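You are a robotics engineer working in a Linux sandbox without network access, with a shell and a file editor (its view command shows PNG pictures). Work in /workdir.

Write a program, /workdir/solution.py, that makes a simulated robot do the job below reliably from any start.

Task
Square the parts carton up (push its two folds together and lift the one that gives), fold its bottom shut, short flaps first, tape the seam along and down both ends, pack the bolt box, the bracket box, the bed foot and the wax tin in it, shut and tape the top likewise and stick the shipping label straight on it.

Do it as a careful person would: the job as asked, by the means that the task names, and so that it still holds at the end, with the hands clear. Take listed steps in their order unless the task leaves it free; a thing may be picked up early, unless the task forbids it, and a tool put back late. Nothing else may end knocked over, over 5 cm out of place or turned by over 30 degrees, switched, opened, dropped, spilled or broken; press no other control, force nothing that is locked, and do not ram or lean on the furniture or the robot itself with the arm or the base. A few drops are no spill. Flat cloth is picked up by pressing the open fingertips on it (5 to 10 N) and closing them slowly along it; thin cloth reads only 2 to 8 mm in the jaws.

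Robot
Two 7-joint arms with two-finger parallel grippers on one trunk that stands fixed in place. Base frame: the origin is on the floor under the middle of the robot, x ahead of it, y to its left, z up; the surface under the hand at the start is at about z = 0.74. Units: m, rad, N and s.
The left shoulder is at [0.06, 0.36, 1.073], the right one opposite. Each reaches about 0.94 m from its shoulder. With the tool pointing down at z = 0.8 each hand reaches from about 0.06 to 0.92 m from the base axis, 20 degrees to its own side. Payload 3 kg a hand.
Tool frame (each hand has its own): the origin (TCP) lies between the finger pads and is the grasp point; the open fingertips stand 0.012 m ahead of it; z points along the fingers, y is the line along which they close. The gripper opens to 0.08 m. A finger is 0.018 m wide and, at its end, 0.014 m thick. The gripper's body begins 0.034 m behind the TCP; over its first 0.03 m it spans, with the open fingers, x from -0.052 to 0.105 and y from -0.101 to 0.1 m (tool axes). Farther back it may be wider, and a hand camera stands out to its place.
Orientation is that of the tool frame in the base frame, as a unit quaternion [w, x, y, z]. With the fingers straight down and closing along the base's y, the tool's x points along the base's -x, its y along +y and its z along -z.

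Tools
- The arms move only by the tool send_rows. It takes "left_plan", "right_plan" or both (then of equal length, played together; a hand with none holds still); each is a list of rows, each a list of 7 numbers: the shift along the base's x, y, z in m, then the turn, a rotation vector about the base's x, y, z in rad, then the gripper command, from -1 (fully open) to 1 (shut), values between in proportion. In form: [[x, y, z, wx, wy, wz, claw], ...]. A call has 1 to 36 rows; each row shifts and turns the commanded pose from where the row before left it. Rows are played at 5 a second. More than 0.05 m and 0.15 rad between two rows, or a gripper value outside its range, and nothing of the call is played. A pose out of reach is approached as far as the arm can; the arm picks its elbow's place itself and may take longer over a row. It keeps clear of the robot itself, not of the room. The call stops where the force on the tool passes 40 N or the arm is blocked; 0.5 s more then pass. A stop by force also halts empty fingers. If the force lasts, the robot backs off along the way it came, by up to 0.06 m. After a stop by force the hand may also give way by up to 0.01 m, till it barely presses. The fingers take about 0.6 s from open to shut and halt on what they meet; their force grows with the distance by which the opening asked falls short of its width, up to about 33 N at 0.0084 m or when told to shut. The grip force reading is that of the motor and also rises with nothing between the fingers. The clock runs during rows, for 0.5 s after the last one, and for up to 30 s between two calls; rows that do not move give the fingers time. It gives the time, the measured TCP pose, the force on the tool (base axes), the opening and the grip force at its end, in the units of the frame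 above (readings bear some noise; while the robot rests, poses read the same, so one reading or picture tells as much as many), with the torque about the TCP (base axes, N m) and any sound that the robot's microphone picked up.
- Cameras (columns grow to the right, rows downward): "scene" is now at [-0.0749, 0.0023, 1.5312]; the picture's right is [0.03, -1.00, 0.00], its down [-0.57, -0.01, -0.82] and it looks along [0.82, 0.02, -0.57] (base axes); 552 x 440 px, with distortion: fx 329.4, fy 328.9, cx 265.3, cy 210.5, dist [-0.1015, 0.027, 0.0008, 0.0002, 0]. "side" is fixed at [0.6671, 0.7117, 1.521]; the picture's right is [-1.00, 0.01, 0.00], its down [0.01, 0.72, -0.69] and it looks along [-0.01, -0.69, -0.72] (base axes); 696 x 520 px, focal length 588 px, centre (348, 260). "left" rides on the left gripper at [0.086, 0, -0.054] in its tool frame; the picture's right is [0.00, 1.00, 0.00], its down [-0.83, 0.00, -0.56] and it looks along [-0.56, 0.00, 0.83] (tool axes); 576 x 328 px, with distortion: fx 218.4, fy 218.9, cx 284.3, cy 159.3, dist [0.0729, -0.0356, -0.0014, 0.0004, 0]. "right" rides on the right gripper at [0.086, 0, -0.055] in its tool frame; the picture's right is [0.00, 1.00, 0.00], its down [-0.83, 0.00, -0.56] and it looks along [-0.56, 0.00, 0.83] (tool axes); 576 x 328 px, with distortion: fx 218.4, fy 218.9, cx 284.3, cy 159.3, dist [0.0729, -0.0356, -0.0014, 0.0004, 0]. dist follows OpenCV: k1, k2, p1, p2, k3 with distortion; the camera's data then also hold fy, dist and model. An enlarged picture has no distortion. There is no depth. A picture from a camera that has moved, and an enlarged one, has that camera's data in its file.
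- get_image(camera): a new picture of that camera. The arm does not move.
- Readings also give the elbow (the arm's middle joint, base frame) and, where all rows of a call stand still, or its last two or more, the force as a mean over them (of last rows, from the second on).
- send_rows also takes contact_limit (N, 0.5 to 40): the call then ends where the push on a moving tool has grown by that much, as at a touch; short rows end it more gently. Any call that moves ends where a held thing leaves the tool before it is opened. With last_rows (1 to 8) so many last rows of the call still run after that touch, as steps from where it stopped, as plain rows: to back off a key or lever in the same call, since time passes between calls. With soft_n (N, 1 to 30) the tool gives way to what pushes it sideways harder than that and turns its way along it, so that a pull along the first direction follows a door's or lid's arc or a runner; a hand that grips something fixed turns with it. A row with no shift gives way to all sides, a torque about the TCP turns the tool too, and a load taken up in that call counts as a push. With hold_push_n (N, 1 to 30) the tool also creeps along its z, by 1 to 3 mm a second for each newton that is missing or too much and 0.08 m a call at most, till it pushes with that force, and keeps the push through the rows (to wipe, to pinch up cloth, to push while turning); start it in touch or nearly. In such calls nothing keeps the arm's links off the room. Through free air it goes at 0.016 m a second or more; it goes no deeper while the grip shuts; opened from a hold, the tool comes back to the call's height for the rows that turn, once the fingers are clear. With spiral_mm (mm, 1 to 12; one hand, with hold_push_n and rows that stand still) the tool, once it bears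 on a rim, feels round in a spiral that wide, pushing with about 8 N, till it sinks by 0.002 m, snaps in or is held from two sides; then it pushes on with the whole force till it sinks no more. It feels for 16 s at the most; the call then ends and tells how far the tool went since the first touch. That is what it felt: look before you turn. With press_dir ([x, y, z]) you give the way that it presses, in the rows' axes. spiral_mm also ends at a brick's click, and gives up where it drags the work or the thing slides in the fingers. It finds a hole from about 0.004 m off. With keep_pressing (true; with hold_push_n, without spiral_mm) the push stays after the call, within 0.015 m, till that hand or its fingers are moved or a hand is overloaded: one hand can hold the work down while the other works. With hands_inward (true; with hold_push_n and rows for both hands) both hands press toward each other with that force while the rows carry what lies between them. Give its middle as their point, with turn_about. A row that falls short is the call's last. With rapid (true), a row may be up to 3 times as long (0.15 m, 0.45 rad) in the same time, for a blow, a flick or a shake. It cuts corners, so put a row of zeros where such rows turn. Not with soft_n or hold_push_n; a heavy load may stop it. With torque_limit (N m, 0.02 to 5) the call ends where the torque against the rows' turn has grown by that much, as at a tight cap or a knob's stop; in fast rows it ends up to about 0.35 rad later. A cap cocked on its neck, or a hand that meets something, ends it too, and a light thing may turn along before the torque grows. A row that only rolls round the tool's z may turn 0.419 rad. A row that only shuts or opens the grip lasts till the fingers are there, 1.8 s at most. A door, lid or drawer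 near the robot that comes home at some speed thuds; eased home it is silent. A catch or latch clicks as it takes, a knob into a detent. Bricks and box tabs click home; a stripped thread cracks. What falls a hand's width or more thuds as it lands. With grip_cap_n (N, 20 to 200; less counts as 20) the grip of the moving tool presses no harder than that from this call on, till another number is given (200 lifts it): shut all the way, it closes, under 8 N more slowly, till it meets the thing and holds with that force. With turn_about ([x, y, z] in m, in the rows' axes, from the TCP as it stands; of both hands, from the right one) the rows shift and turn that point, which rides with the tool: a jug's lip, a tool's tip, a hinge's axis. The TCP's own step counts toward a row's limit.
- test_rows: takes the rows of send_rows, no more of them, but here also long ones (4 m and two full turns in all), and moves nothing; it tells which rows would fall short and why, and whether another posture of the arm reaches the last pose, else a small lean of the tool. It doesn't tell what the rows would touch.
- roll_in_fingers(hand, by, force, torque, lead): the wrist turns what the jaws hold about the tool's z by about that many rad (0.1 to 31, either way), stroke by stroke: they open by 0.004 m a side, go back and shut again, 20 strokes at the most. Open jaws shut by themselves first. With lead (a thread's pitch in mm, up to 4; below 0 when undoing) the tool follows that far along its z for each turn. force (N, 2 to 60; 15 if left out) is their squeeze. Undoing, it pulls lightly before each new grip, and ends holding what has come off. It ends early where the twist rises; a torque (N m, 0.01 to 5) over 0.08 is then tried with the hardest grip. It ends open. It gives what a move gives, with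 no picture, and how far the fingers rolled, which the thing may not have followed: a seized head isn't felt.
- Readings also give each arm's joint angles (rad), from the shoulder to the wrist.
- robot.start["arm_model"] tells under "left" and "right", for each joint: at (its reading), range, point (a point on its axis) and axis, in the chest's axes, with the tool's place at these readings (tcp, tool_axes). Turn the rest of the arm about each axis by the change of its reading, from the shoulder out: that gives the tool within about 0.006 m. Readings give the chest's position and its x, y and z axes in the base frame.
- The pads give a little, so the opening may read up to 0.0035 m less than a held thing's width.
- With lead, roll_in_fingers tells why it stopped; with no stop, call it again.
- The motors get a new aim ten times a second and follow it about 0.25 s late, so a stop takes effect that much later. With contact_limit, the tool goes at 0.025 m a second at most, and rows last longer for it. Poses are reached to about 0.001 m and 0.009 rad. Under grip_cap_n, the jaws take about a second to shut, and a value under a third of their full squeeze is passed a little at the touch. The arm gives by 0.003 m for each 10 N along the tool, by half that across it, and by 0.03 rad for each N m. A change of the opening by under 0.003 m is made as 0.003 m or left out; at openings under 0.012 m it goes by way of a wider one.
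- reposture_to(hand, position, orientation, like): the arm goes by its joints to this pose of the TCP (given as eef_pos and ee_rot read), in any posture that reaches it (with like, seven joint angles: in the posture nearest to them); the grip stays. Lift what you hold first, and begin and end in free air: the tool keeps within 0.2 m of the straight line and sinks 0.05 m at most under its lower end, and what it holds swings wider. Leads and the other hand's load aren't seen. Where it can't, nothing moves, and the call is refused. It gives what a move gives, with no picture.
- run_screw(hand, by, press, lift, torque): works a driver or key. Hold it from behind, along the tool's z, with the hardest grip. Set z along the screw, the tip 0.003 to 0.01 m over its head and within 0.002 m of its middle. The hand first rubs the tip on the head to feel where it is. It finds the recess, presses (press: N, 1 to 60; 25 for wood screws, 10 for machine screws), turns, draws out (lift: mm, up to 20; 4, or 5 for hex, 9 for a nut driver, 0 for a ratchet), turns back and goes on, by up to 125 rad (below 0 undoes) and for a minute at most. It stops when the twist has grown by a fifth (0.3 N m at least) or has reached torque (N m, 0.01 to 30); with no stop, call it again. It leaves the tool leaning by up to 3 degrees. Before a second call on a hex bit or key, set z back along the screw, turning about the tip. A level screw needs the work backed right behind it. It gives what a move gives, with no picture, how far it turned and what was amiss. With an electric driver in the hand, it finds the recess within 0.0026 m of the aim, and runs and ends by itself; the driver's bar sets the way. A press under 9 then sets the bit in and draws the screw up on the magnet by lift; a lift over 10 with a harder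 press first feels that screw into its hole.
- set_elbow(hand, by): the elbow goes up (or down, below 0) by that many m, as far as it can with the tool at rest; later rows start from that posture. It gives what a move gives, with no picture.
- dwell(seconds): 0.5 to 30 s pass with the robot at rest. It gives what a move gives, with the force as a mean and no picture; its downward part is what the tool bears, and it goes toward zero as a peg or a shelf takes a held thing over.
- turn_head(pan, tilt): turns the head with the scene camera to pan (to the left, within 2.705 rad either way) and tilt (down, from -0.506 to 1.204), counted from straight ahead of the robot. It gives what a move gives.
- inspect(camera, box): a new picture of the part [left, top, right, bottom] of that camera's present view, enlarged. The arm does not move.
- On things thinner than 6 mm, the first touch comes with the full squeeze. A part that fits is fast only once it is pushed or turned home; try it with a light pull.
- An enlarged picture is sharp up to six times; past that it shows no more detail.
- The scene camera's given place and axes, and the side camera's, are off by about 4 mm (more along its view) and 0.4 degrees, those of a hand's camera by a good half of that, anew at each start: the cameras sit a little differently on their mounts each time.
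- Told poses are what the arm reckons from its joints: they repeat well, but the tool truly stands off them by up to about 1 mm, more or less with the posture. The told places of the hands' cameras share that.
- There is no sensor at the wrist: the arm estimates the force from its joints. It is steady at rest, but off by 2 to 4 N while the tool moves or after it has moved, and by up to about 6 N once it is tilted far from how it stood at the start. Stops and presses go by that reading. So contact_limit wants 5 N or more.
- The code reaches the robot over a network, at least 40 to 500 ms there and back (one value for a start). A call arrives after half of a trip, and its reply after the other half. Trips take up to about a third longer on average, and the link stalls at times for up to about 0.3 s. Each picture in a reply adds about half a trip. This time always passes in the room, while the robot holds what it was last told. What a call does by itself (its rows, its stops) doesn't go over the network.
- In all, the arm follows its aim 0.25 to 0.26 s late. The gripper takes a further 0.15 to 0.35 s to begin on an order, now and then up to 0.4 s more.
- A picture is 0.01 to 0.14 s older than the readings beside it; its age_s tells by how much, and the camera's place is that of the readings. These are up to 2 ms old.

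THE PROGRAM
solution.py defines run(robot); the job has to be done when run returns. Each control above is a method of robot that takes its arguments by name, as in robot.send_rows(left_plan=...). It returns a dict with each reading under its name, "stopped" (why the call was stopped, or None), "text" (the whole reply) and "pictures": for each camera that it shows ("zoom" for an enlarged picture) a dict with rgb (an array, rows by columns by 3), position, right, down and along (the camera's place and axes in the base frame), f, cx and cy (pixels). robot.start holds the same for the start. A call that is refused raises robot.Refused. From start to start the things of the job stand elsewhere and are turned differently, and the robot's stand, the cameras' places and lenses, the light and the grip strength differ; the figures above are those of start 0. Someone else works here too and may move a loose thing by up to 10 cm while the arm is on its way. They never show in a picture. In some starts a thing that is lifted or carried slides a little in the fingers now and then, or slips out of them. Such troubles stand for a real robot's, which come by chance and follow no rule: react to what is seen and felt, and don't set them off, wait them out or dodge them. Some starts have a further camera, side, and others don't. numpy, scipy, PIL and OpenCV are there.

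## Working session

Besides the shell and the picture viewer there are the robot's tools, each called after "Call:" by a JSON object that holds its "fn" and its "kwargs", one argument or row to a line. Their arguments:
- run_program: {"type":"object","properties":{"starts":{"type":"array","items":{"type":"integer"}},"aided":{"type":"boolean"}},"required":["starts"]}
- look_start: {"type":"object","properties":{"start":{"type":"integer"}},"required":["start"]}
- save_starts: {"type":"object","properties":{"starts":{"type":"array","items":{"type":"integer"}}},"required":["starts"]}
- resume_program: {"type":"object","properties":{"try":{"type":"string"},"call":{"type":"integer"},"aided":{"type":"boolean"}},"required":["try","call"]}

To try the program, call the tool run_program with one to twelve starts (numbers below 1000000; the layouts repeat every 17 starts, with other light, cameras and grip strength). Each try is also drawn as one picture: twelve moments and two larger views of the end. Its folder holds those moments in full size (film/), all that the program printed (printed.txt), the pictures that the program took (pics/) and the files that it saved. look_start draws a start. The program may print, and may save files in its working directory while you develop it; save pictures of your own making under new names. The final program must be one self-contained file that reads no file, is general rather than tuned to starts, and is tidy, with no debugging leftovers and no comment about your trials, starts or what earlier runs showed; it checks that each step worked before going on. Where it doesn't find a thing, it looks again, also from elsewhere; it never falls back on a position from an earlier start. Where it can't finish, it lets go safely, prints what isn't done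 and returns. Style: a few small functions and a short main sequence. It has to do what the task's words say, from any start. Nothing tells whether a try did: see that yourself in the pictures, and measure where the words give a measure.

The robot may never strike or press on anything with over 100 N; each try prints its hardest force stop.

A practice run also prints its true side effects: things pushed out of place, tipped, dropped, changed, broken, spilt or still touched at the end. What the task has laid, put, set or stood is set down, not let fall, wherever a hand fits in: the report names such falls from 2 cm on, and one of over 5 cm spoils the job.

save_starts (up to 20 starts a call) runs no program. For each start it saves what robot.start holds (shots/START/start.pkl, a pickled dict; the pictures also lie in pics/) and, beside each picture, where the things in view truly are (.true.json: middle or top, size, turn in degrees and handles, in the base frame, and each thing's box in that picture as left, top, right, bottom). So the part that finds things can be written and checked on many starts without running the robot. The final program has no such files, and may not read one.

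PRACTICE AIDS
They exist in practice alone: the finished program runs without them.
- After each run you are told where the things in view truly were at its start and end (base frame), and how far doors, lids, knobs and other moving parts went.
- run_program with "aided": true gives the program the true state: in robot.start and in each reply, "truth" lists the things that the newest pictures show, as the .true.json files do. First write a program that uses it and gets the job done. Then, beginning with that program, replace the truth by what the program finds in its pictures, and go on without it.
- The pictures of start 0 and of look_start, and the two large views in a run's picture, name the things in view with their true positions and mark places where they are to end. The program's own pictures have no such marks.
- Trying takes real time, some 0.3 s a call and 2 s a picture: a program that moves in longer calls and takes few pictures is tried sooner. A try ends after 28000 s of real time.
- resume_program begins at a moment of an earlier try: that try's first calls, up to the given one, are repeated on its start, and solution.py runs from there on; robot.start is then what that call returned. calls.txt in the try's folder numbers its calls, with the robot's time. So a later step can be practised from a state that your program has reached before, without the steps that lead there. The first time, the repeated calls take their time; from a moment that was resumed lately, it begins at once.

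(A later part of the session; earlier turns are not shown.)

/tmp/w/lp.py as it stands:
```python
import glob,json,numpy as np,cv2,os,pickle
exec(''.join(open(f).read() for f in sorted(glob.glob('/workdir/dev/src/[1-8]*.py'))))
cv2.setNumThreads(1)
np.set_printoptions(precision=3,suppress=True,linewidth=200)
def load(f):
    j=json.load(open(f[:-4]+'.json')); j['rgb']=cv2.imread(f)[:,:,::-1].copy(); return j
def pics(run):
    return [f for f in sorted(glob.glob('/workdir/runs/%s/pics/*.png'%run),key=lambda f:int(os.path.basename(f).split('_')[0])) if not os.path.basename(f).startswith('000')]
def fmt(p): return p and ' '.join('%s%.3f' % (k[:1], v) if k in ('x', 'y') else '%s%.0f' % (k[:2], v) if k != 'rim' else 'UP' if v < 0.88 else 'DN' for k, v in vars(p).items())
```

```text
truly, at the start (base frame, m): parts carton middle [0.674, 0.247, 0.742], turned -91.0 degrees; bolt box middle [0.626, 0.468, 0.756], turned 110.0 degrees; parts carton inside top [0.63, 0.248, 0.818], turned -91.0 degrees; bracket box middle [0.912, -0.375, 0.757], turned -137.0 degrees; bed foot middle [0.733, 0.545, 0.758], turned 10.0 degrees; wax tin middle [0.68, -0.401, 0.752], turned -62.0 degrees; shipping label middle [0.856, 0.38, 0.815], turned -90.0 degrees; red tape gun middle [0.764, -0.221, 0.769], turned 10.0 degrees; parts carton left bottom flap middle [0.59, 0.284, 0.748], turned to 0.0 degrees (shut 90.0, open 0.0); parts carton right wall middle [0.67, 0.062, 0.744], turned to 2.0 degrees (shut 90.0, open 0.0); parts carton right bottom flap middle [0.585, 0.064, 0.744], turned to -0.0 degrees (shut 90.0, open 0.0); parts carton front bottom flap middle [0.586, 0.249, 0.742], turned to 0.0 degrees (shut 90.0, open 0.0); parts carton back wall middle [0.671, 0.097, 0.751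], turned to 178.0 degrees (shut 90.0, open 0.0); parts carton back bottom flap middle [0.582, 0.099, 0.751], turned to 0.0 degrees (shut 90.0, open 0.0); parts carton left wall middle [0.675, 0.282, 0.748], turned to 2.0 degrees (shut 90.0, open 0.0); parts carton back top flap middle [0.759, 0.095, 0.751], turned to 0.0 degrees (shut 90.0, open 0.0)
truly, at the end (base frame, m): parts carton middle [0.607, -0.016, 0.792], turned 135.0 degrees; bolt box middle [0.683, 0.062, 0.759], turned 45.0 degrees; bracket box middle [0.682, 0.062, 0.792], turned -134.0 degrees; bed foot middle [0.626, 0.004, 0.761], turned -19.0 degrees; shipping label middle [0.641, 0.009, 0.845], turned -134.0 degrees; parts carton right top flap middle [0.608, 0.094, 0.838], turned to 91.5 degrees (shut 90.0, open 0.0); parts carton front top flap middle [0.634, 0.011, 0.843], turned to 90.3 degrees (shut 90.0, open 0.0); parts carton back top flap middle [0.684, 0.07, 0.843], turned to 90.2 degrees (shut 90.0, open 0.0); parts carton left top flap middle [0.71, -0.012, 0.838], turned to 91.5 degrees (shut 90.0, open 0.0); parts carton right wall middle [0.58, 0.12, 0.792], turned to 87.5 degrees (shut 90.0, open 0.0)
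truly, parts that move: parts carton left bottom flap turns from 90 (shut) to 0 (open) degrees: 0 at the start, 0 to 155.9 on the way, 89.7 at the end; parts carton right wall turns from 90 (shut) to 0 (open) degrees: 2 at the start, 2 to 87.5 on the way, 87.5 at the end; parts carton right bottom flap turns from 90 (shut) to 0 (open) degrees: -0 at the start, -0 to 169.3 on the way, 92.8 at the end; parts carton front bottom flap turns from 90 (shut) to 0 (open) degrees: 0 at the start, -1.4 to 90.4 on the way, 90 at the end; parts carton back wall turns from 90 (shut) to 0 (open) degrees: 178 at the start, 45 to 178 on the way, 92.5 at the end; parts carton back bottom flap turns from 90 (shut) to 0 (open) degrees: 0 at the start, -2.3 to 90.5 on the way, 90 at the end; parts carton left wall turns from 90 (shut) to 0 (open) degrees: 2 at the start, 2 to 135.1 on the way, 87.5 at the end; parts carton back top flap turns from 90 (shut) to 0 (open) degrees: 0 at the start, -113.6 to 90.4 on the way, 90.2 at the end
The carton is packed, taped and labelled.

start 258: the program ran to its end; ended at 938 s after 429 calls; force stops 1, the hardest at 40 N; side effects: none; picture: runs/080_start258/film.png
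truly, at the start (base frame, m): parts carton middle [0.715, 0.095, 0.742], turned -90.0 degrees; bolt box middle [0.756, 0.483, 0.756], turned 42.0 degrees; parts carton inside top [0.67, 0.095, 0.818], turned -90.0 degrees; bracket box middle [0.839, -0.41, 0.757], turned 16.0 degrees; bed foot middle [0.892, 0.223, 0.758], turned 115.0 degrees; wax tin middle [0.715, -0.484, 0.752], turned 119.0 degrees; shipping label middle [0.856, 0.33, 0.815], turned -90.0 degrees; parts carton right bottom flap middle [0.63, -0.09, 0.744], turned to -0.0 degrees (shut 90.0, open 0.0); parts carton back bottom flap middle [0.626, -0.055, 0.751], turned to 0.0 degrees (shut 90.0, open 0.0); parts carton right wall middle [0.715, -0.09, 0.744], turned to 2.0 degrees (shut 90.0, open 0.0); parts carton back wall middle [0.715, -0.055, 0.751], turned to 178.0 degrees (shut 90.0, open 0.0); red tape gun middle [0.764, -0.271, 0.769], turned 10.0 degrees; parts carton left bottom flap middle [0.63, 0.13, 0.748], turned to 0.0 degrees (shut 90.0, open 0.0); parts carton left wall middle [0.715, 0.13, 0.748], turned to 2.0 degrees (shut 90.0, open 0.0); parts carton right top flap middle [0.8, -0.09, 0.744], turned to -0.0 degrees (shut 90.0, open 0.0); parts carton front bottom flap middle [0.626, 0.095, 0.742], turned to 0.0 degrees (shut 90.0, open 0.0)
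truly, at the end (base frame, m): parts carton middle [0.615, -0.018, 0.792], turned 137.0 degrees; bolt box middle [0.686, 0.062, 0.759], turned 47.0 degrees; parts carton inside top [0.668, 0.038, 0.748], turned 137.0 degrees; bracket box middle [0.687, 0.066, 0.792], turned 47.0 degrees; bed foot middle [0.634, 0.01, 0.761], turned 161.0 degrees; wax tin middle [0.633, 0.007, 0.792], turned 122.0 degrees; shipping label middle [0.648, 0.013, 0.845], turned -132.0 degrees; parts carton right top flap middle [0.612, 0.091, 0.835], turned to 95.7 degrees (shut 90.0, open 0.0); parts carton front top flap middle [0.641, 0.009, 0.843], turned to 90.3 degrees (shut 90.0, open 0.0); parts carton back top flap middle [0.689, 0.07, 0.843], turned to 90.3 degrees (shut 90.0, open 0.0); parts carton left top flap middle [0.718, -0.011, 0.839], turned to 90.6 degrees (shut 90.0, open 0.0); parts carton right wall middle [0.583, 0.116, 0.792], turned to 87.4 degrees (shut 90.0, open 0.0)
truly, parts that move: parts carton right bottom flap turns from 90 (shut) to 0 (open) degrees: -0 at the start, -0 to 172 on the way, 94.1 at the end; parts carton back bottom flap turns from 90 (shut) to 0 (open) degrees: 0 at the start, -2.4 to 90.6 on the way, 90 at the end; parts carton right wall turns from 90 (shut) to 0 (open) degrees: 2 at the start, 2 to 135.1 on the way, 87.4 at the end; parts carton back wall turns from 90 (shut) to 0 (open) degrees: 178 at the start, 45 to 178 on the way, 92.6 at the end; parts carton left bottom flap turns from 90 (shut) to 0 (open) degrees: 0 at the start, 0 to 155.4 on the way, 89.7 at the end; parts carton left wall turns from 90 (shut) to 0 (open) degrees: 2 at the start, 2 to 135.1 on the way, 87.4 at the end; parts carton right top flap turns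 from 90 (shut) to 0 (open) degrees: -0 at the start, -75.9 to 167.1 on the way, 95.7 at the end; parts carton front bottom flap turns from 90 (shut) to 0 (open) degrees: 0 at the start, -1.4 to 90.4 on the way, 90 at the end
The carton is packed, taped and labelled.

start 259: the program ran to its end; ended at 730 s after 364 calls; force stops 0; side effects: none; picture: runs/080_start259/film.png
truly, at the start (base frame, m): parts carton middle [0.7, 0.094, 0.742], turned -93.0 degrees; bolt box middle [0.626, 0.283, 0.756], turned -10.0 degrees; parts carton inside top [0.656, 0.096, 0.818], turned -93.0 degrees; bracket box middle [0.864, -0.425, 0.757], turned 6.0 degrees; bed foot middle [0.877, 0.049, 0.758], turned 10.0 degrees; wax tin middle [0.736, -0.444, 0.752], turned -89.0 degrees; shipping label middle [0.834, 0.309, 0.815], turned -112.0 degrees; parts carton left bottom flap middle [0.617, 0.133, 0.748], turned to 0.0 degrees (shut 90.0, open 0.0); parts carton left wall middle [0.702, 0.129, 0.748], turned to 2.0 degrees (shut 90.0, open 0.0); parts carton front bottom flap middle [0.612, 0.098, 0.742], turned to 0.0 degrees (shut 90.0, open 0.0); parts carton left top flap middle [0.787, 0.125, 0.748], turned to 0.0 degrees (shut 90.0, open 0.0); label feeder middle [0.863, 0.297, 0.777], turned -112.0 degrees; parts carton front top flap middle [0.789, 0.09, 0.742], turned to 0.0 degrees (shut 90.0, open 0.0); parts carton right bottom flap middle [0.606, -0.086, 0.744], turned to -0.0 degrees (shut 90.0, open 0.0); parts carton back bottom flap middle [0.604, -0.051, 0.751], turned to 0.0 degrees (shut 90.0, open 0.0); parts carton back wall middle [0.693, -0.056, 0.751], turned to 178.0 degrees (shut 90.0, open 0.0)
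truly, at the end (base frame, m): parts carton middle [0.615, -0.01, 0.792], turned 135.0 degrees; bolt box middle [0.687, 0.071, 0.759], turned -134.0 degrees; parts carton inside top [0.669, 0.044, 0.748], turned 135.0 degrees; bracket box middle [0.689, 0.07, 0.792], turned 45.0 degrees; bed foot middle [0.637, 0.017, 0.761], turned 56.0 degrees; wax tin middle [0.636, 0.015, 0.792], turned -104.0 degrees; shipping label middle [0.65, 0.022, 0.845], turned -134.0 degrees; parts carton right top flap middle [0.615, 0.1, 0.837], turned to 93.4 degrees (shut 90.0, open 0.0); parts carton front top flap middle [0.642, 0.017, 0.843], turned to 90.2 degrees (shut 90.0, open 0.0); parts carton back top flap middle [0.691, 0.077, 0.843], turned to 90.2 degrees (shut 90.0, open 0.0); parts carton left top flap middle [0.718, -0.006, 0.839], turned to 90.5 degrees (shut 90.0, open 0.0); parts carton right wall middle [0.587, 0.125, 0.792], turned to 87.4 degrees (shut 90.0, open 0.0)
truly, parts that move: parts carton left bottom flap turns from 90 (shut) to 0 (open) degrees: 0 at the start, 0 to 159.3 on the way, 89.7 at the end; parts carton left wall turns from 90 (shut) to 0 (open) degrees: 2 at the start, 2 to 135.1 on the way, 87.4 at the end; parts carton front bottom flap turns from 90 (shut) to 0 (open) degrees: 0 at the start, -1.5 to 90.4 on the way, 90 at the end; parts carton left top flap turns from 90 (shut) to 0 (open) degrees: 0 at the start, -76.5 to 159.3 on the way, 90.5 at the end; parts carton front top flap turns from 90 (shut) to 0 (open) degrees: 0 at the start, -113.9 to 90.3 on the way, 90.2 at the end; parts carton right bottom flap turns from 90 (shut) to 0 (open) degrees: -0 at the start, -0 to 168.9 on the way, 91.6 at the end; parts carton back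 bottom flap turns from 90 (shut) to 0 (open) degrees: 0 at the start, -2.4 to 90.5 on the way, 90 at the end; parts carton back wall turns from 90 (shut) to 0 (open) degrees: 178 at the start, 45 to 178 on the way, 92.6 at the end
The carton is packed, taped and labelled.

start 260: the program ran to its end; ended at 736 s after 332 calls; force stops 0; side effects: none; picture: runs/080_start260/film.png
truly, at the start (base frame, m): parts carton middle [0.715, 0.095, 0.742], turned -90.0 degrees; bolt box middle [0.692, 0.331, 0.756], turned 173.0 degrees; parts carton inside top [0.67, 0.095, 0.818], turned -90.0 degrees; bracket box middle [0.861, -0.474, 0.757], turned -27.0 degrees; bed foot middle [0.821, 0.45, 0.758], turned -124.0 degrees; wax tin middle [0.759, -0.483, 0.752], turned 63.0 degrees; shipping label middle [0.856, 0.33, 0.815], turned -90.0 degrees; parts carton right bottom flap middle [0.63, -0.09, 0.744], turned to -0.0 degrees (shut 90.0, open 0.0); parts carton back bottom flap middle [0.626, -0.055, 0.751], turned to 0.0 degrees (shut 90.0, open 0.0); parts carton right wall middle [0.715, -0.09, 0.744], turned to 2.0 degrees (shut 90.0, open 0.0); parts carton back wall middle [0.715, -0.055, 0.751], turned to 178.0 degrees (shut 90.0, open 0.0); parts carton left bottom flap middle [0.63, 0.13, 0.748], turned to 0.0 degrees (shut 90.0, open 0.0); red tape gun middle [0.764, -0.271, 0.769], turned 10.0 degrees; parts carton front bottom flap middle [0.626, 0.095, 0.742], turned to 0.0 degrees (shut 90.0, open 0.0); parts carton right top flap middle [0.8, -0.09, 0.744], turned to -0.0 degrees (shut 90.0, open 0.0); parts carton back top flap middle [0.804, -0.055, 0.751], turned to 0.0 degrees (shut 90.0, open 0.0)
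truly, at the end (base frame, m): parts carton middle [0.607, -0.016, 0.792], turned 135.0 degrees; bolt box middle [0.68, 0.057, 0.759], turned -135.0 degrees; parts carton inside top [0.662, 0.038, 0.748], turned 135.0 degrees; bracket box middle [0.679, 0.055, 0.792], turned 45.0 degrees; bed foot middle [0.633, 0.007, 0.761], turned -169.0 degrees; wax tin middle [0.629, 0.005, 0.792], turned 58.0 degrees; shipping label middle [0.643, 0.005, 0.845], turned -135.0 degrees; parts carton right top flap middle [0.609, 0.094, 0.838], turned to 92.1 degrees (shut 90.0, open 0.0); parts carton front top flap middle [0.635, 0.011, 0.843], turned to 90.3 degrees (shut 90.0, open 0.0); parts carton back top flap middle [0.685, 0.07, 0.843], turned to 90.2 degrees (shut 90.0, open 0.0); parts carton left top flap middle [0.711, -0.013, 0.837], turned to 92.5 degrees (shut 90.0, open 0.0); parts carton right wall middle [0.581, 0.12, 0.792], turned to 87.6 degrees (shut 90.0, open 0.0)
truly, parts that move: parts carton right bottom flap turns from 90 (shut) to 0 (open) degrees: -0 at the start, -0 to 169.4 on the way, 93 at the end; parts carton back bottom flap turns from 90 (shut) to 0 (open) degrees: 0 at the start, -2.4 to 90.5 on the way, 90 at the end; parts carton right wall turns from 90 (shut) to 0 (open) degrees: 2 at the start, 2 to 135.1 on the way, 87.6 at the end; parts carton back wall turns from 90 (shut) to 0 (open) degrees: 178 at the start, 45 to 178 on the way, 92.4 at the end; parts carton left bottom flap turns from 90 (shut) to 0 (open) degrees: 0 at the start, 0 to 155.8 on the way, 89.7 at the end; parts carton front bottom flap turns from 90 (shut) to 0 (open) degrees: 0 at the start, -1.5 to 90.4 on the way, 90 at the end; parts carton right top flap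 turns from 90 (shut) to 0 (open) degrees: -0 at the start, -77.9 to 160.9 on the way, 92.1 at the end; parts carton back top flap turns from 90 (shut) to 0 (open) degrees: 0 at the start, -116.7 to 90.4 on the way, 90.2 at the end
The carton is packed, taped and labelled.

start 261: the program ran to its end; ended at 783 s after 334 calls; force stops 0; side effects: none; picture: runs/080_start261/film.png
truly, at the start (base frame, m): parts carton middle [0.728, 0.21, 0.742], turned -93.0 degrees; bolt box middle [0.681, 0.524, 0.756], turned -153.0 degrees; parts carton inside top [0.684, 0.213, 0.818], turned -93.0 degrees; bracket box middle [0.785, -0.376, 0.757], turned -153.0 degrees; bed foot middle [0.783, 0.569, 0.758], turned -162.0 degrees; wax tin middle [0.656, -0.324, 0.752], turned 166.0 degrees; shipping label middle [0.856, 0.43, 0.815], turned -90.0 degrees; parts carton right bottom flap middle [0.633, 0.031, 0.744], turned to -0.0 degrees (shut 90.0, open 0.0); parts carton back bottom flap middle [0.631, 0.066, 0.751], turned to 0.0 degrees (shut 90.0, open 0.0); red tape gun middle [0.764, -0.171, 0.769], turned 10.0 degrees; parts carton back wall middle [0.72, 0.061, 0.751], turned to 178.0 degrees (shut 90.0, open 0.0); parts carton left bottom flap middle [0.646, 0.25, 0.748], turned to 0.0 degrees (shut 90.0, open 0.0); parts carton front bottom flap middle [0.64, 0.216, 0.742], turned to 0.0 degrees (shut 90.0, open 0.0); parts carton back top flap middle [0.808, 0.055, 0.751], turned to 0.0 degrees (shut 90.0, open 0.0); parts carton left wall middle [0.731, 0.245, 0.748], turned to 2.0 degrees (shut 90.0, open 0.0)
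truly, at the end (base frame, m): parts carton middle [0.587, 0.009, 0.792], turned 135.0 degrees; bolt box middle [0.657, 0.082, 0.759], turned -135.0 degrees; parts carton inside top [0.641, 0.063, 0.748], turned 135.0 degrees; bracket box middle [0.659, 0.094, 0.792], turned -135.0 degrees; bed foot middle [0.604, 0.033, 0.761], turned 139.0 degrees; wax tin middle [0.605, 0.034, 0.792], turned 122.0 degrees; shipping label middle [0.613, 0.034, 0.845], turned -134.0 degrees; parts carton right top flap middle [0.587, 0.119, 0.836], turned to 95.0 degrees (shut 90.0, open 0.0); parts carton back top flap middle [0.664, 0.095, 0.843], turned to 90.2 degrees (shut 90.0, open 0.0); parts carton front top flap middle [0.614, 0.036, 0.843], turned to 90.3 degrees (shut 90.0, open 0.0); parts carton left top flap middle [0.69, 0.012, 0.838], turned to 91.2 degrees (shut 90.0, open 0.0); parts carton right wall middle [0.559, 0.144, 0.792], turned to 87.5 degrees (shut 90.0, open 0.0)
truly, parts that move: parts carton right bottom flap turns from 90 (shut) to 0 (open) degrees: -0 at the start, -0 to 169.4 on the way, 94 at the end; parts carton back bottom flap turns from 90 (shut) to 0 (open) degrees: 0 at the start, -2.3 to 90.5 on the way, 90 at the end; parts carton back wall turns from 90 (shut) to 0 (open) degrees: 178 at the start, 45 to 178 on the way, 92.5 at the end; parts carton left bottom flap turns from 90 (shut) to 0 (open) degrees: 0 at the start, 0 to 155 on the way, 89.7 at the end; parts carton front bottom flap turns from 90 (shut) to 0 (open) degrees: 0 at the start, -1.4 to 90.4 on the way, 90 at the end; parts carton back top flap turns from 90 (shut) to 0 (open) degrees: 0 at the start, -115.2 to 90.5 on the way, 90.2 at the end; parts carton left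 wall turns from 90 (shut) to 0 (open) degrees: 2 at the start, 2 to 135.1 on the way, 87.5 at the end; parts carton left top flap turns from 90 (shut) to 0 (open) degrees: 0 at the start, -77.1 to 158.5 on the way, 91.2 at the end
The carton is packed, taped and labelled.

start 262: the program ran to its end; ended at 749 s after 370 calls; force stops 0; side effects: none; picture: runs/080_start262/film.png
truly, at the start (base frame, m): parts carton middle [0.657, 0.13, 0.742], turned -72.0 degrees; bolt box middle [0.698, 0.413, 0.756], turned -99.0 degrees; parts carton inside top [0.614, 0.116, 0.818], turned -72.0 degrees; bracket box middle [0.811, -0.325, 0.757], turned 24.0 degrees; bed foot middle [0.905, 0.266, 0.758], turned 133.0 degrees; wax tin middle [0.669, -0.319, 0.752], turned 17.0 degrees; shipping label middle [0.93, 0.381, 0.815], turned -92.0 degrees; parts carton back bottom flap middle [0.618, -0.04, 0.751], turned to 0.0 degrees (shut 90.0, open 0.0); parts carton back wall middle [0.702, -0.013, 0.751], turned to 178.0 degrees (shut 90.0, open 0.0); red tape gun middle [0.764, -0.171, 0.769], turned 10.0 degrees; parts carton front bottom flap middle [0.572, 0.103, 0.742], turned to 0.0 degrees (shut 90.0, open 0.0); parts carton back top flap middle [0.787, 0.014, 0.751], turned to 0.0 degrees (shut 90.0, open 0.0); parts carton left bottom flap middle [0.565, 0.137, 0.748], turned to 0.0 degrees (shut 90.0, open 0.0); parts carton left wall middle [0.646, 0.163, 0.748], turned to 2.0 degrees (shut 90.0, open 0.0); parts carton left top flap middle [0.727, 0.189, 0.748], turned to 0.0 degrees (shut 90.0, open 0.0); parts carton front top flap middle [0.741, 0.157, 0.742], turned to 0.0 degrees (shut 90.0, open 0.0)
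truly, at the end (base frame, m): parts carton middle [0.591, 0.023, 0.792], turned 135.0 degrees; bolt box middle [0.665, 0.101, 0.759], turned 45.0 degrees; parts carton inside top [0.646, 0.077, 0.748], turned 135.0 degrees; bracket box middle [0.668, 0.101, 0.792], turned 45.0 degrees; bed foot middle [0.609, 0.044, 0.761], turned -49.0 degrees; wax tin middle [0.609, 0.046, 0.792], turned -28.0 degrees; shipping label middle [0.627, 0.049, 0.845], turned -135.0 degrees; parts carton right top flap middle [0.593, 0.133, 0.838], turned to 91.3 degrees (shut 90.0, open 0.0); parts carton back top flap middle [0.669, 0.108, 0.843], turned to 90.2 degrees (shut 90.0, open 0.0); parts carton front top flap middle [0.618, 0.05, 0.843], turned to 90.3 degrees (shut 90.0, open 0.0); parts carton right wall middle [0.565, 0.159, 0.792], turned to 87.5 degrees (shut 90.0, open 0.0); parts carton left top flap middle [0.694, 0.026, 0.839], turned to 90.7 degrees (shut 90.0, open 0.0)
truly, parts that move: parts carton back bottom flap turns from 90 (shut) to 0 (open) degrees: 0 at the start, -2.1 to 90.5 on the way, 90 at the end; parts carton back wall turns from 90 (shut) to 0 (open) degrees: 178 at the start, 45 to 178 on the way, 92.5 at the end; parts carton front bottom flap turns from 90 (shut) to 0 (open) degrees: 0 at the start, -1.4 to 90.4 on the way, 90 at the end; parts carton back top flap turns from 90 (shut) to 0 (open) degrees: 0 at the start, -114.2 to 90.4 on the way, 90.2 at the end; parts carton left bottom flap turns from 90 (shut) to 0 (open) degrees: 0 at the start, 0 to 151.9 on the way, 89.7 at the end; parts carton left wall turns from 90 (shut) to 0 (open) degrees: 2 at the start, 2 to 135.1 on the way, 87.5 at the end; parts carton left top flap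 turns from 90 (shut) to 0 (open) degrees: 0 at the start, -76.9 to 160.1 on the way, 90.7 at the end; parts carton front top flap turns from 90 (shut) to 0 (open) degrees: 0 at the start, -115.8 to 90.4 on the way, 90.3 at the end
The carton is packed, taped and labelled.

start 263: the program ran to its end; ended at 743 s after 358 calls; force stops 0; side effects: none; picture: runs/080_start263/film.png
truly, at the start (base frame, m): parts carton middle [0.68, 0.177, 0.742], turned -75.0 degrees; bolt box middle [0.865, 0.285, 0.756], turned 134.0 degrees; parts carton inside top [0.636, 0.166, 0.818], turned -75.0 degrees; bracket box middle [0.849, -0.395, 0.757], turned -141.0 degrees; bed foot middle [0.603, 0.403, 0.758], turned 99.0 degrees; wax tin middle [0.626, -0.375, 0.752], turned -24.0 degrees; shipping label middle [0.842, 0.443, 0.815], turned -110.0 degrees; parts carton back bottom flap middle [0.633, 0.009, 0.751], turned to 0.0 degrees (shut 90.0, open 0.0); parts carton left bottom flap middle [0.588, 0.189, 0.748], turned to 0.0 degrees (shut 90.0, open 0.0); red tape gun middle [0.764, -0.221, 0.769], turned 10.0 degrees; parts carton back wall middle [0.719, 0.033, 0.751], turned to 178.0 degrees (shut 90.0, open 0.0); parts carton front bottom flap middle [0.594, 0.154, 0.742], turned to 0.0 degrees (shut 90.0, open 0.0); parts carton left wall middle [0.67, 0.211, 0.748], turned to 2.0 degrees (shut 90.0, open 0.0); parts carton back top flap middle [0.804, 0.056, 0.751], turned to 0.0 degrees (shut 90.0, open 0.0)
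truly, at the end (base frame, m): parts carton middle [0.613, -0.013, 0.792], turned 138.0 degrees; bolt box middle [0.683, 0.07, 0.759], turned 48.0 degrees; parts carton inside top [0.664, 0.043, 0.748], turned 138.0 degrees; bracket box middle [0.688, 0.07, 0.792], turned -132.0 degrees; bed foot middle [0.633, 0.011, 0.761], turned 103.0 degrees; wax tin middle [0.637, 0.012, 0.792], turned -65.0 degrees; shipping label middle [0.65, 0.015, 0.845], turned -132.0 degrees; parts carton right top flap middle [0.609, 0.096, 0.839], turned to 90.7 degrees (shut 90.0, open 0.0); parts carton front top flap middle [0.638, 0.015, 0.843], turned to 90.4 degrees (shut 90.0, open 0.0); parts carton back top flap middle [0.686, 0.076, 0.843], turned to 90.2 degrees (shut 90.0, open 0.0); parts carton left top flap middle [0.715, -0.005, 0.837], turned to 93.3 degrees (shut 90.0, open 0.0); parts carton right wall middle [0.579, 0.121, 0.792], turned to 87.4 degrees (shut 90.0, open 0.0)
truly, parts that move: parts carton back bottom flap turns from 90 (shut) to 0 (open) degrees: 0 at the start, -2.2 to 90.4 on the way, 90 at the end; parts carton left bottom flap turns from 90 (shut) to 0 (open) degrees: 0 at the start, 0 to 158.8 on the way, 89.7 at the end; parts carton back wall turns from 90 (shut) to 0 (open) degrees: 178 at the start, 45 to 178 on the way, 92.6 at the end; parts carton front bottom flap turns from 90 (shut) to 0 (open) degrees: 0 at the start, -1.5 to 90.4 on the way, 90 at the end; parts carton left wall turns from 90 (shut) to 0 (open) degrees: 2 at the start, 2 to 135.1 on the way, 87.4 at the end; parts carton back top flap turns from 90 (shut) to 0 (open) degrees: 0 at the start, -114.4 to 90.3 on the way, 90.2 at the end; parts carton left top flap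 turns from 90 (shut) to 0 (open) degrees: 0 at the start, -75.5 to 163.9 on the way, 93.3 at the end; parts carton front top flap turns from 90 (shut) to 0 (open) degrees: 0 at the start, -113.4 to 90.4 on the way, 90.4 at the end
The carton is packed, taped and labelled.

start 264: the program ran to its end; ended at 762 s after 346 calls; force stops 0; side effects: none; picture: runs/080_start264/film.png
truly, at the start (base frame, m): parts carton middle [0.693, 0.081, 0.742], turned -89.0 degrees; bolt box middle [0.655, 0.387, 0.756], turned 45.0 degrees; parts carton inside top [0.649, 0.08, 0.818], turned -89.0 degrees; bracket box middle [0.797, -0.498, 0.757], turned -118.0 degrees; bed foot middle [0.691, 0.24, 0.758], turned -91.0 degrees; wax tin middle [0.644, -0.488, 0.752], turned -151.0 degrees; shipping label middle [0.886, 0.2, 0.815], turned -89.0 degrees; parts carton right bottom flap middle [0.612, -0.106, 0.744], turned to -0.0 degrees (shut 90.0, open 0.0); red tape gun middle [0.764, -0.321, 0.769], turned 10.0 degrees; parts carton back bottom flap middle [0.608, -0.071, 0.751], turned to 0.0 degrees (shut 90.0, open 0.0); parts carton right wall middle [0.697, -0.104, 0.744], turned to 2.0 degrees (shut 90.0, open 0.0); parts carton back wall middle [0.697, -0.069, 0.751], turned to 178.0 degrees (shut 90.0, open 0.0); parts carton left bottom flap middle [0.607, 0.114, 0.748], turned to 0.0 degrees (shut 90.0, open 0.0); parts carton back top flap middle [0.785, -0.067, 0.751], turned to 0.0 degrees (shut 90.0, open 0.0); parts carton front bottom flap middle [0.604, 0.079, 0.742], turned to 0.0 degrees (shut 90.0, open 0.0); parts carton left wall middle [0.692, 0.116, 0.748], turned to 2.0 degrees (shut 90.0, open 0.0)
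truly, at the end (base frame, m): parts carton middle [0.605, -0.016, 0.792], turned 135.0 degrees; bolt box middle [0.676, 0.06, 0.759], turned 46.0 degrees; parts carton inside top [0.66, 0.038, 0.748], turned 135.0 degrees; bracket box middle [0.681, 0.065, 0.792], turned -134.0 degrees; bed foot middle [0.624, 0.008, 0.761], turned -120.0 degrees; wax tin middle [0.625, 0.008, 0.792], turned -165.0 degrees; shipping label middle [0.637, 0.006, 0.845], turned -133.0 degrees; parts carton right top flap middle [0.606, 0.094, 0.837], turned to 93.8 degrees (shut 90.0, open 0.0); parts carton front top flap middle [0.632, 0.011, 0.843], turned to 90.3 degrees (shut 90.0, open 0.0); parts carton back top flap middle [0.682, 0.07, 0.843], turned to 90.2 degrees (shut 90.0, open 0.0); parts carton left top flap middle [0.709, -0.012, 0.839], turned to 90.9 degrees (shut 90.0, open 0.0); parts carton right wall middle [0.578, 0.119, 0.792], turned to 87.5 degrees (shut 90.0, open 0.0)
truly, parts that move: parts carton right bottom flap turns from 90 (shut) to 0 (open) degrees: -0 at the start, -0 to 172 on the way, 95.2 at the end; parts carton back bottom flap turns from 90 (shut) to 0 (open) degrees: 0 at the start, -2.3 to 90.5 on the way, 90 at the end; parts carton right wall turns from 90 (shut) to 0 (open) degrees: 2 at the start, 2 to 87.5 on the way, 87.5 at the end; parts carton back wall turns from 90 (shut) to 0 (open) degrees: 178 at the start, 45 to 178 on the way, 92.5 at the end; parts carton left bottom flap turns from 90 (shut) to 0 (open) degrees: 0 at the start, 0 to 152.8 on the way, 89.7 at the end; parts carton back top flap turns from 90 (shut) to 0 (open) degrees: 0 at the start, -114.1 to 90.4 on the way, 90.2 at the end; parts carton front bottom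 flap turns from 90 (shut) to 0 (open) degrees: 0 at the start, -1.4 to 90.4 on the way, 90 at the end; parts carton left wall turns from 90 (shut) to 0 (open) degrees: 2 at the start, 2 to 135.1 on the way, 87.5 at the end
The carton is packed, taped and labelled.

start 265: the program ran to its end; ended at 730 s after 345 calls; force stops 0; side effects: none; picture: runs/080_start265/film.png
truly, at the start (base frame, m): bolt box middle [0.601, 0.412, 0.756], turned -167.0 degrees; parts carton inside top [0.67, 0.195, 0.818], turned -90.0 degrees; bracket box middle [0.824, -0.357, 0.757], turned -27.0 degrees; bed foot middle [0.941, 0.259, 0.758], turned 156.0 degrees; wax tin middle [0.671, -0.371, 0.752], turned 0.0 degrees; shipping label middle [0.856, 0.43, 0.815], turned -90.0 degrees; red tape gun middle [0.764, -0.171, 0.769], turned 10.0 degrees; parts carton right bottom flap middle [0.63, 0.01, 0.744], turned to -0.0 degrees (shut 90.0, open 0.0); parts carton back bottom flap middle [0.626, 0.045, 0.751], turned to 0.0 degrees (shut 90.0, open 0.0); parts carton right wall middle [0.715, 0.01, 0.744], turned to 2.0 degrees (shut 90.0, open 0.0); parts carton left bottom flap middle [0.63, 0.23, 0.748], turned to 0.0 degrees (shut 90.0, open 0.0); parts carton back wall middle [0.715, 0.045, 0.751], turned to 178.0 degrees (shut 90.0, open 0.0); parts carton front bottom flap middle [0.626, 0.195, 0.742], turned to 0.0 degrees (shut 90.0, open 0.0); parts carton left wall middle [0.715, 0.23, 0.748], turned to 2.0 degrees (shut 90.0, open 0.0); parts carton back top flap middle [0.804, 0.045, 0.751], turned to 0.0 degrees (shut 90.0, open 0.0); parts carton left top flap middle [0.8, 0.23, 0.748], turned to 0.0 degrees (shut 90.0, open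 0.0)
truly, at the end (base frame, m): parts carton middle [0.592, 0.019, 0.792], turned 136.0 degrees; bolt box middle [0.66, 0.1, 0.759], turned 47.0 degrees; parts carton inside top [0.645, 0.074, 0.748], turned 136.0 degrees; bracket box middle [0.664, 0.103, 0.792], turned 47.0 degrees; bed foot middle [0.607, 0.043, 0.761], turned 4.0 degrees; wax tin middle [0.609, 0.046, 0.792], turned 2.0 degrees; shipping label middle [0.622, 0.048, 0.845], turned -132.0 degrees; parts carton right top flap middle [0.591, 0.129, 0.835], turned to 95.8 degrees (shut 90.0, open 0.0); parts carton back top flap middle [0.667, 0.106, 0.843], turned to 90.3 degrees (shut 90.0, open 0.0); parts carton front top flap middle [0.618, 0.046, 0.843], turned to 90.2 degrees (shut 90.0, open 0.0); parts carton right wall middle [0.562, 0.154, 0.792], turned to 87.5 degrees (shut 90.0, open 0.0); parts carton left top flap middle [0.695, 0.024, 0.839], turned to 90.0 degrees (shut 90.0, open 0.0)
truly, parts that move: parts carton right bottom flap turns from 90 (shut) to 0 (open) degrees: -0 at the start, -0 to 168.5 on the way, 92.2 at the end; parts carton back bottom flap turns from 90 (shut) to 0 (open) degrees: 0 at the start, -2.3 to 90.5 on the way, 90 at the end; parts carton right wall turns from 90 (shut) to 0 (open) degrees: 2 at the start, 2 to 87.5 on the way, 87.5 at the end; parts carton left bottom flap turns from 90 (shut) to 0 (open) degrees: 0 at the start, 0 to 156 on the way, 89.7 at the end; parts carton back wall turns from 90 (shut) to 0 (open) degrees: 178 at the start, 45 to 178 on the way, 92.5 at the end; parts carton front bottom flap turns from 90 (shut) to 0 (open) degrees: 0 at the start, -1.5 to 90.4 on the way, 90 at the end; parts carton left wall turns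 from 90 (shut) to 0 (open) degrees: 2 at the start, 2 to 135.1 on the way, 87.5 at the end; parts carton back top flap turns from 90 (shut) to 0 (open) degrees: 0 at the start, -114.5 to 90.5 on the way, 90.3 at the end
The carton is packed, taped and labelled.
```

```bash
cd /workdir && cat /tmp/w/ends.py && cat /tmp/w/inside.py && python3 /tmp/w/ends.py 080 && python3 /tmp/w/inside.py 080; for s in 254 258; do echo == $s; cat runs/080_start$s/printed.txt; head -3 runs/080_start$s/calls.txt; grep -n -i -E "stop|force" runs/080_start$s/calls.txt | head; done
```

```text
# the last two-camera look, and the looks at the end walls, of each start of a run
import sys
exec(open('/tmp/w/lp.py').read())
rows=[]
for d in sorted(glob.glob('/workdir/runs/%s_start*'%sys.argv[1])):
    P=pics(os.path.basename(d)); im=cv2.imread(P[-1]); j=load(P[-1]); pic=Picture(j)
    u,v=pic.project(np.array([0.65,0.05,0.83])).astype(int); u=np.clip(u,110,466); v=np.clip(v,80,248)
    c=cv2.resize(im[v-80:v+80,u-110:u+110],None,fx=1.45,fy=1.45,interpolation=cv2.INTER_CUBIC)
    cv2.putText(c,d.split('start')[1],(4,20),0,0.7,(255,255,255),2); rows.append(c)
rows+=[0*rows[0]]*(-len(rows)%4)
cv2.imwrite('/tmp/m.png',np.vstack([np.hstack(rows[k:k+4]) for k in range(0,len(rows),4)]))
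# the last look into the open carton, the two end walls after the top taping, and the gun's resting place
import sys
exec(open('/tmp/w/lp.py').read())
from multiprocessing import Pool
def crop(f,p,w,h,s):
    im=cv2.imread(f); u,v=Picture(load(f)).project(np.array(p)).astype(int); u=np.clip(u,w,576-w); v=np.clip(v,h,328-h)
    return cv2.resize(im[v-h:v+h,u-w:u+w],None,fx=s,fy=s,interpolation=cv2.INTER_CUBIC)
def one(d):
    P=pics(os.path.basename(d)); last=None; ends=[]
    for f in P:
        j=json.load(open(f[:-4]+'.json'))
        if j['position'][2]<1.2 and j['position'][2]>1.0 and abs(j['right'][1])<0.2 and abs(j['along'][2]+0.83)<0.03: ends.append(f)
    home=[f for f in P if f.endswith('left.png') and json.load(open(f[:-4]+'.json'))['position'][2]>1.24]
    for f in home[::-1]:
        v=View(load(f)); pts=np.array([[[0.66+a,0.05+b,0.79] for a in np.linspace(-.06,.06,25)] for b in np.linspace(-.06,.06,25)])
        if v.sample(v.shares['red'].astype(np.float32),pts).mean()>0.015 and v.sample(v.shares['orange'].astype(np.float32),pts).mean()<0.2: last=f; break
    last=last or home[-5]
    tiles=[crop(last,(0.66,0.05,0.8),50,40,2)]+[cv2.resize(cv2.imread(f)[20:260,138:438],(200,160)) for f in ends[-2:]]
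    tiles+=[0*tiles[0]]*(3-len(tiles))
    t=np.hstack(tiles); cv2.putText(t,d.split('start')[1],(4,20),0,0.7,(255,255,255),2); return t
with Pool() as p: rows=p.map(one,sorted(glob.glob('/workdir/runs/%s_start*'%sys.argv[1])))
rows+=[0*rows[0]]*(-len(rows)%2)
cv2.imwrite('/tmp/n.png',np.vstack([np.hstack(rows[k:k+2]) for k in range(0,len(rows),2)]))
== 254
The carton is packed, taped and labelled.
1 2.7 s send_rows
2 3.1 s get_image
3 3.6 s get_image
== 258
The carton is packed, taped and labelled.
1 2.6 s send_rows
2 2.9 s get_image
3 3.2 s get_image
```

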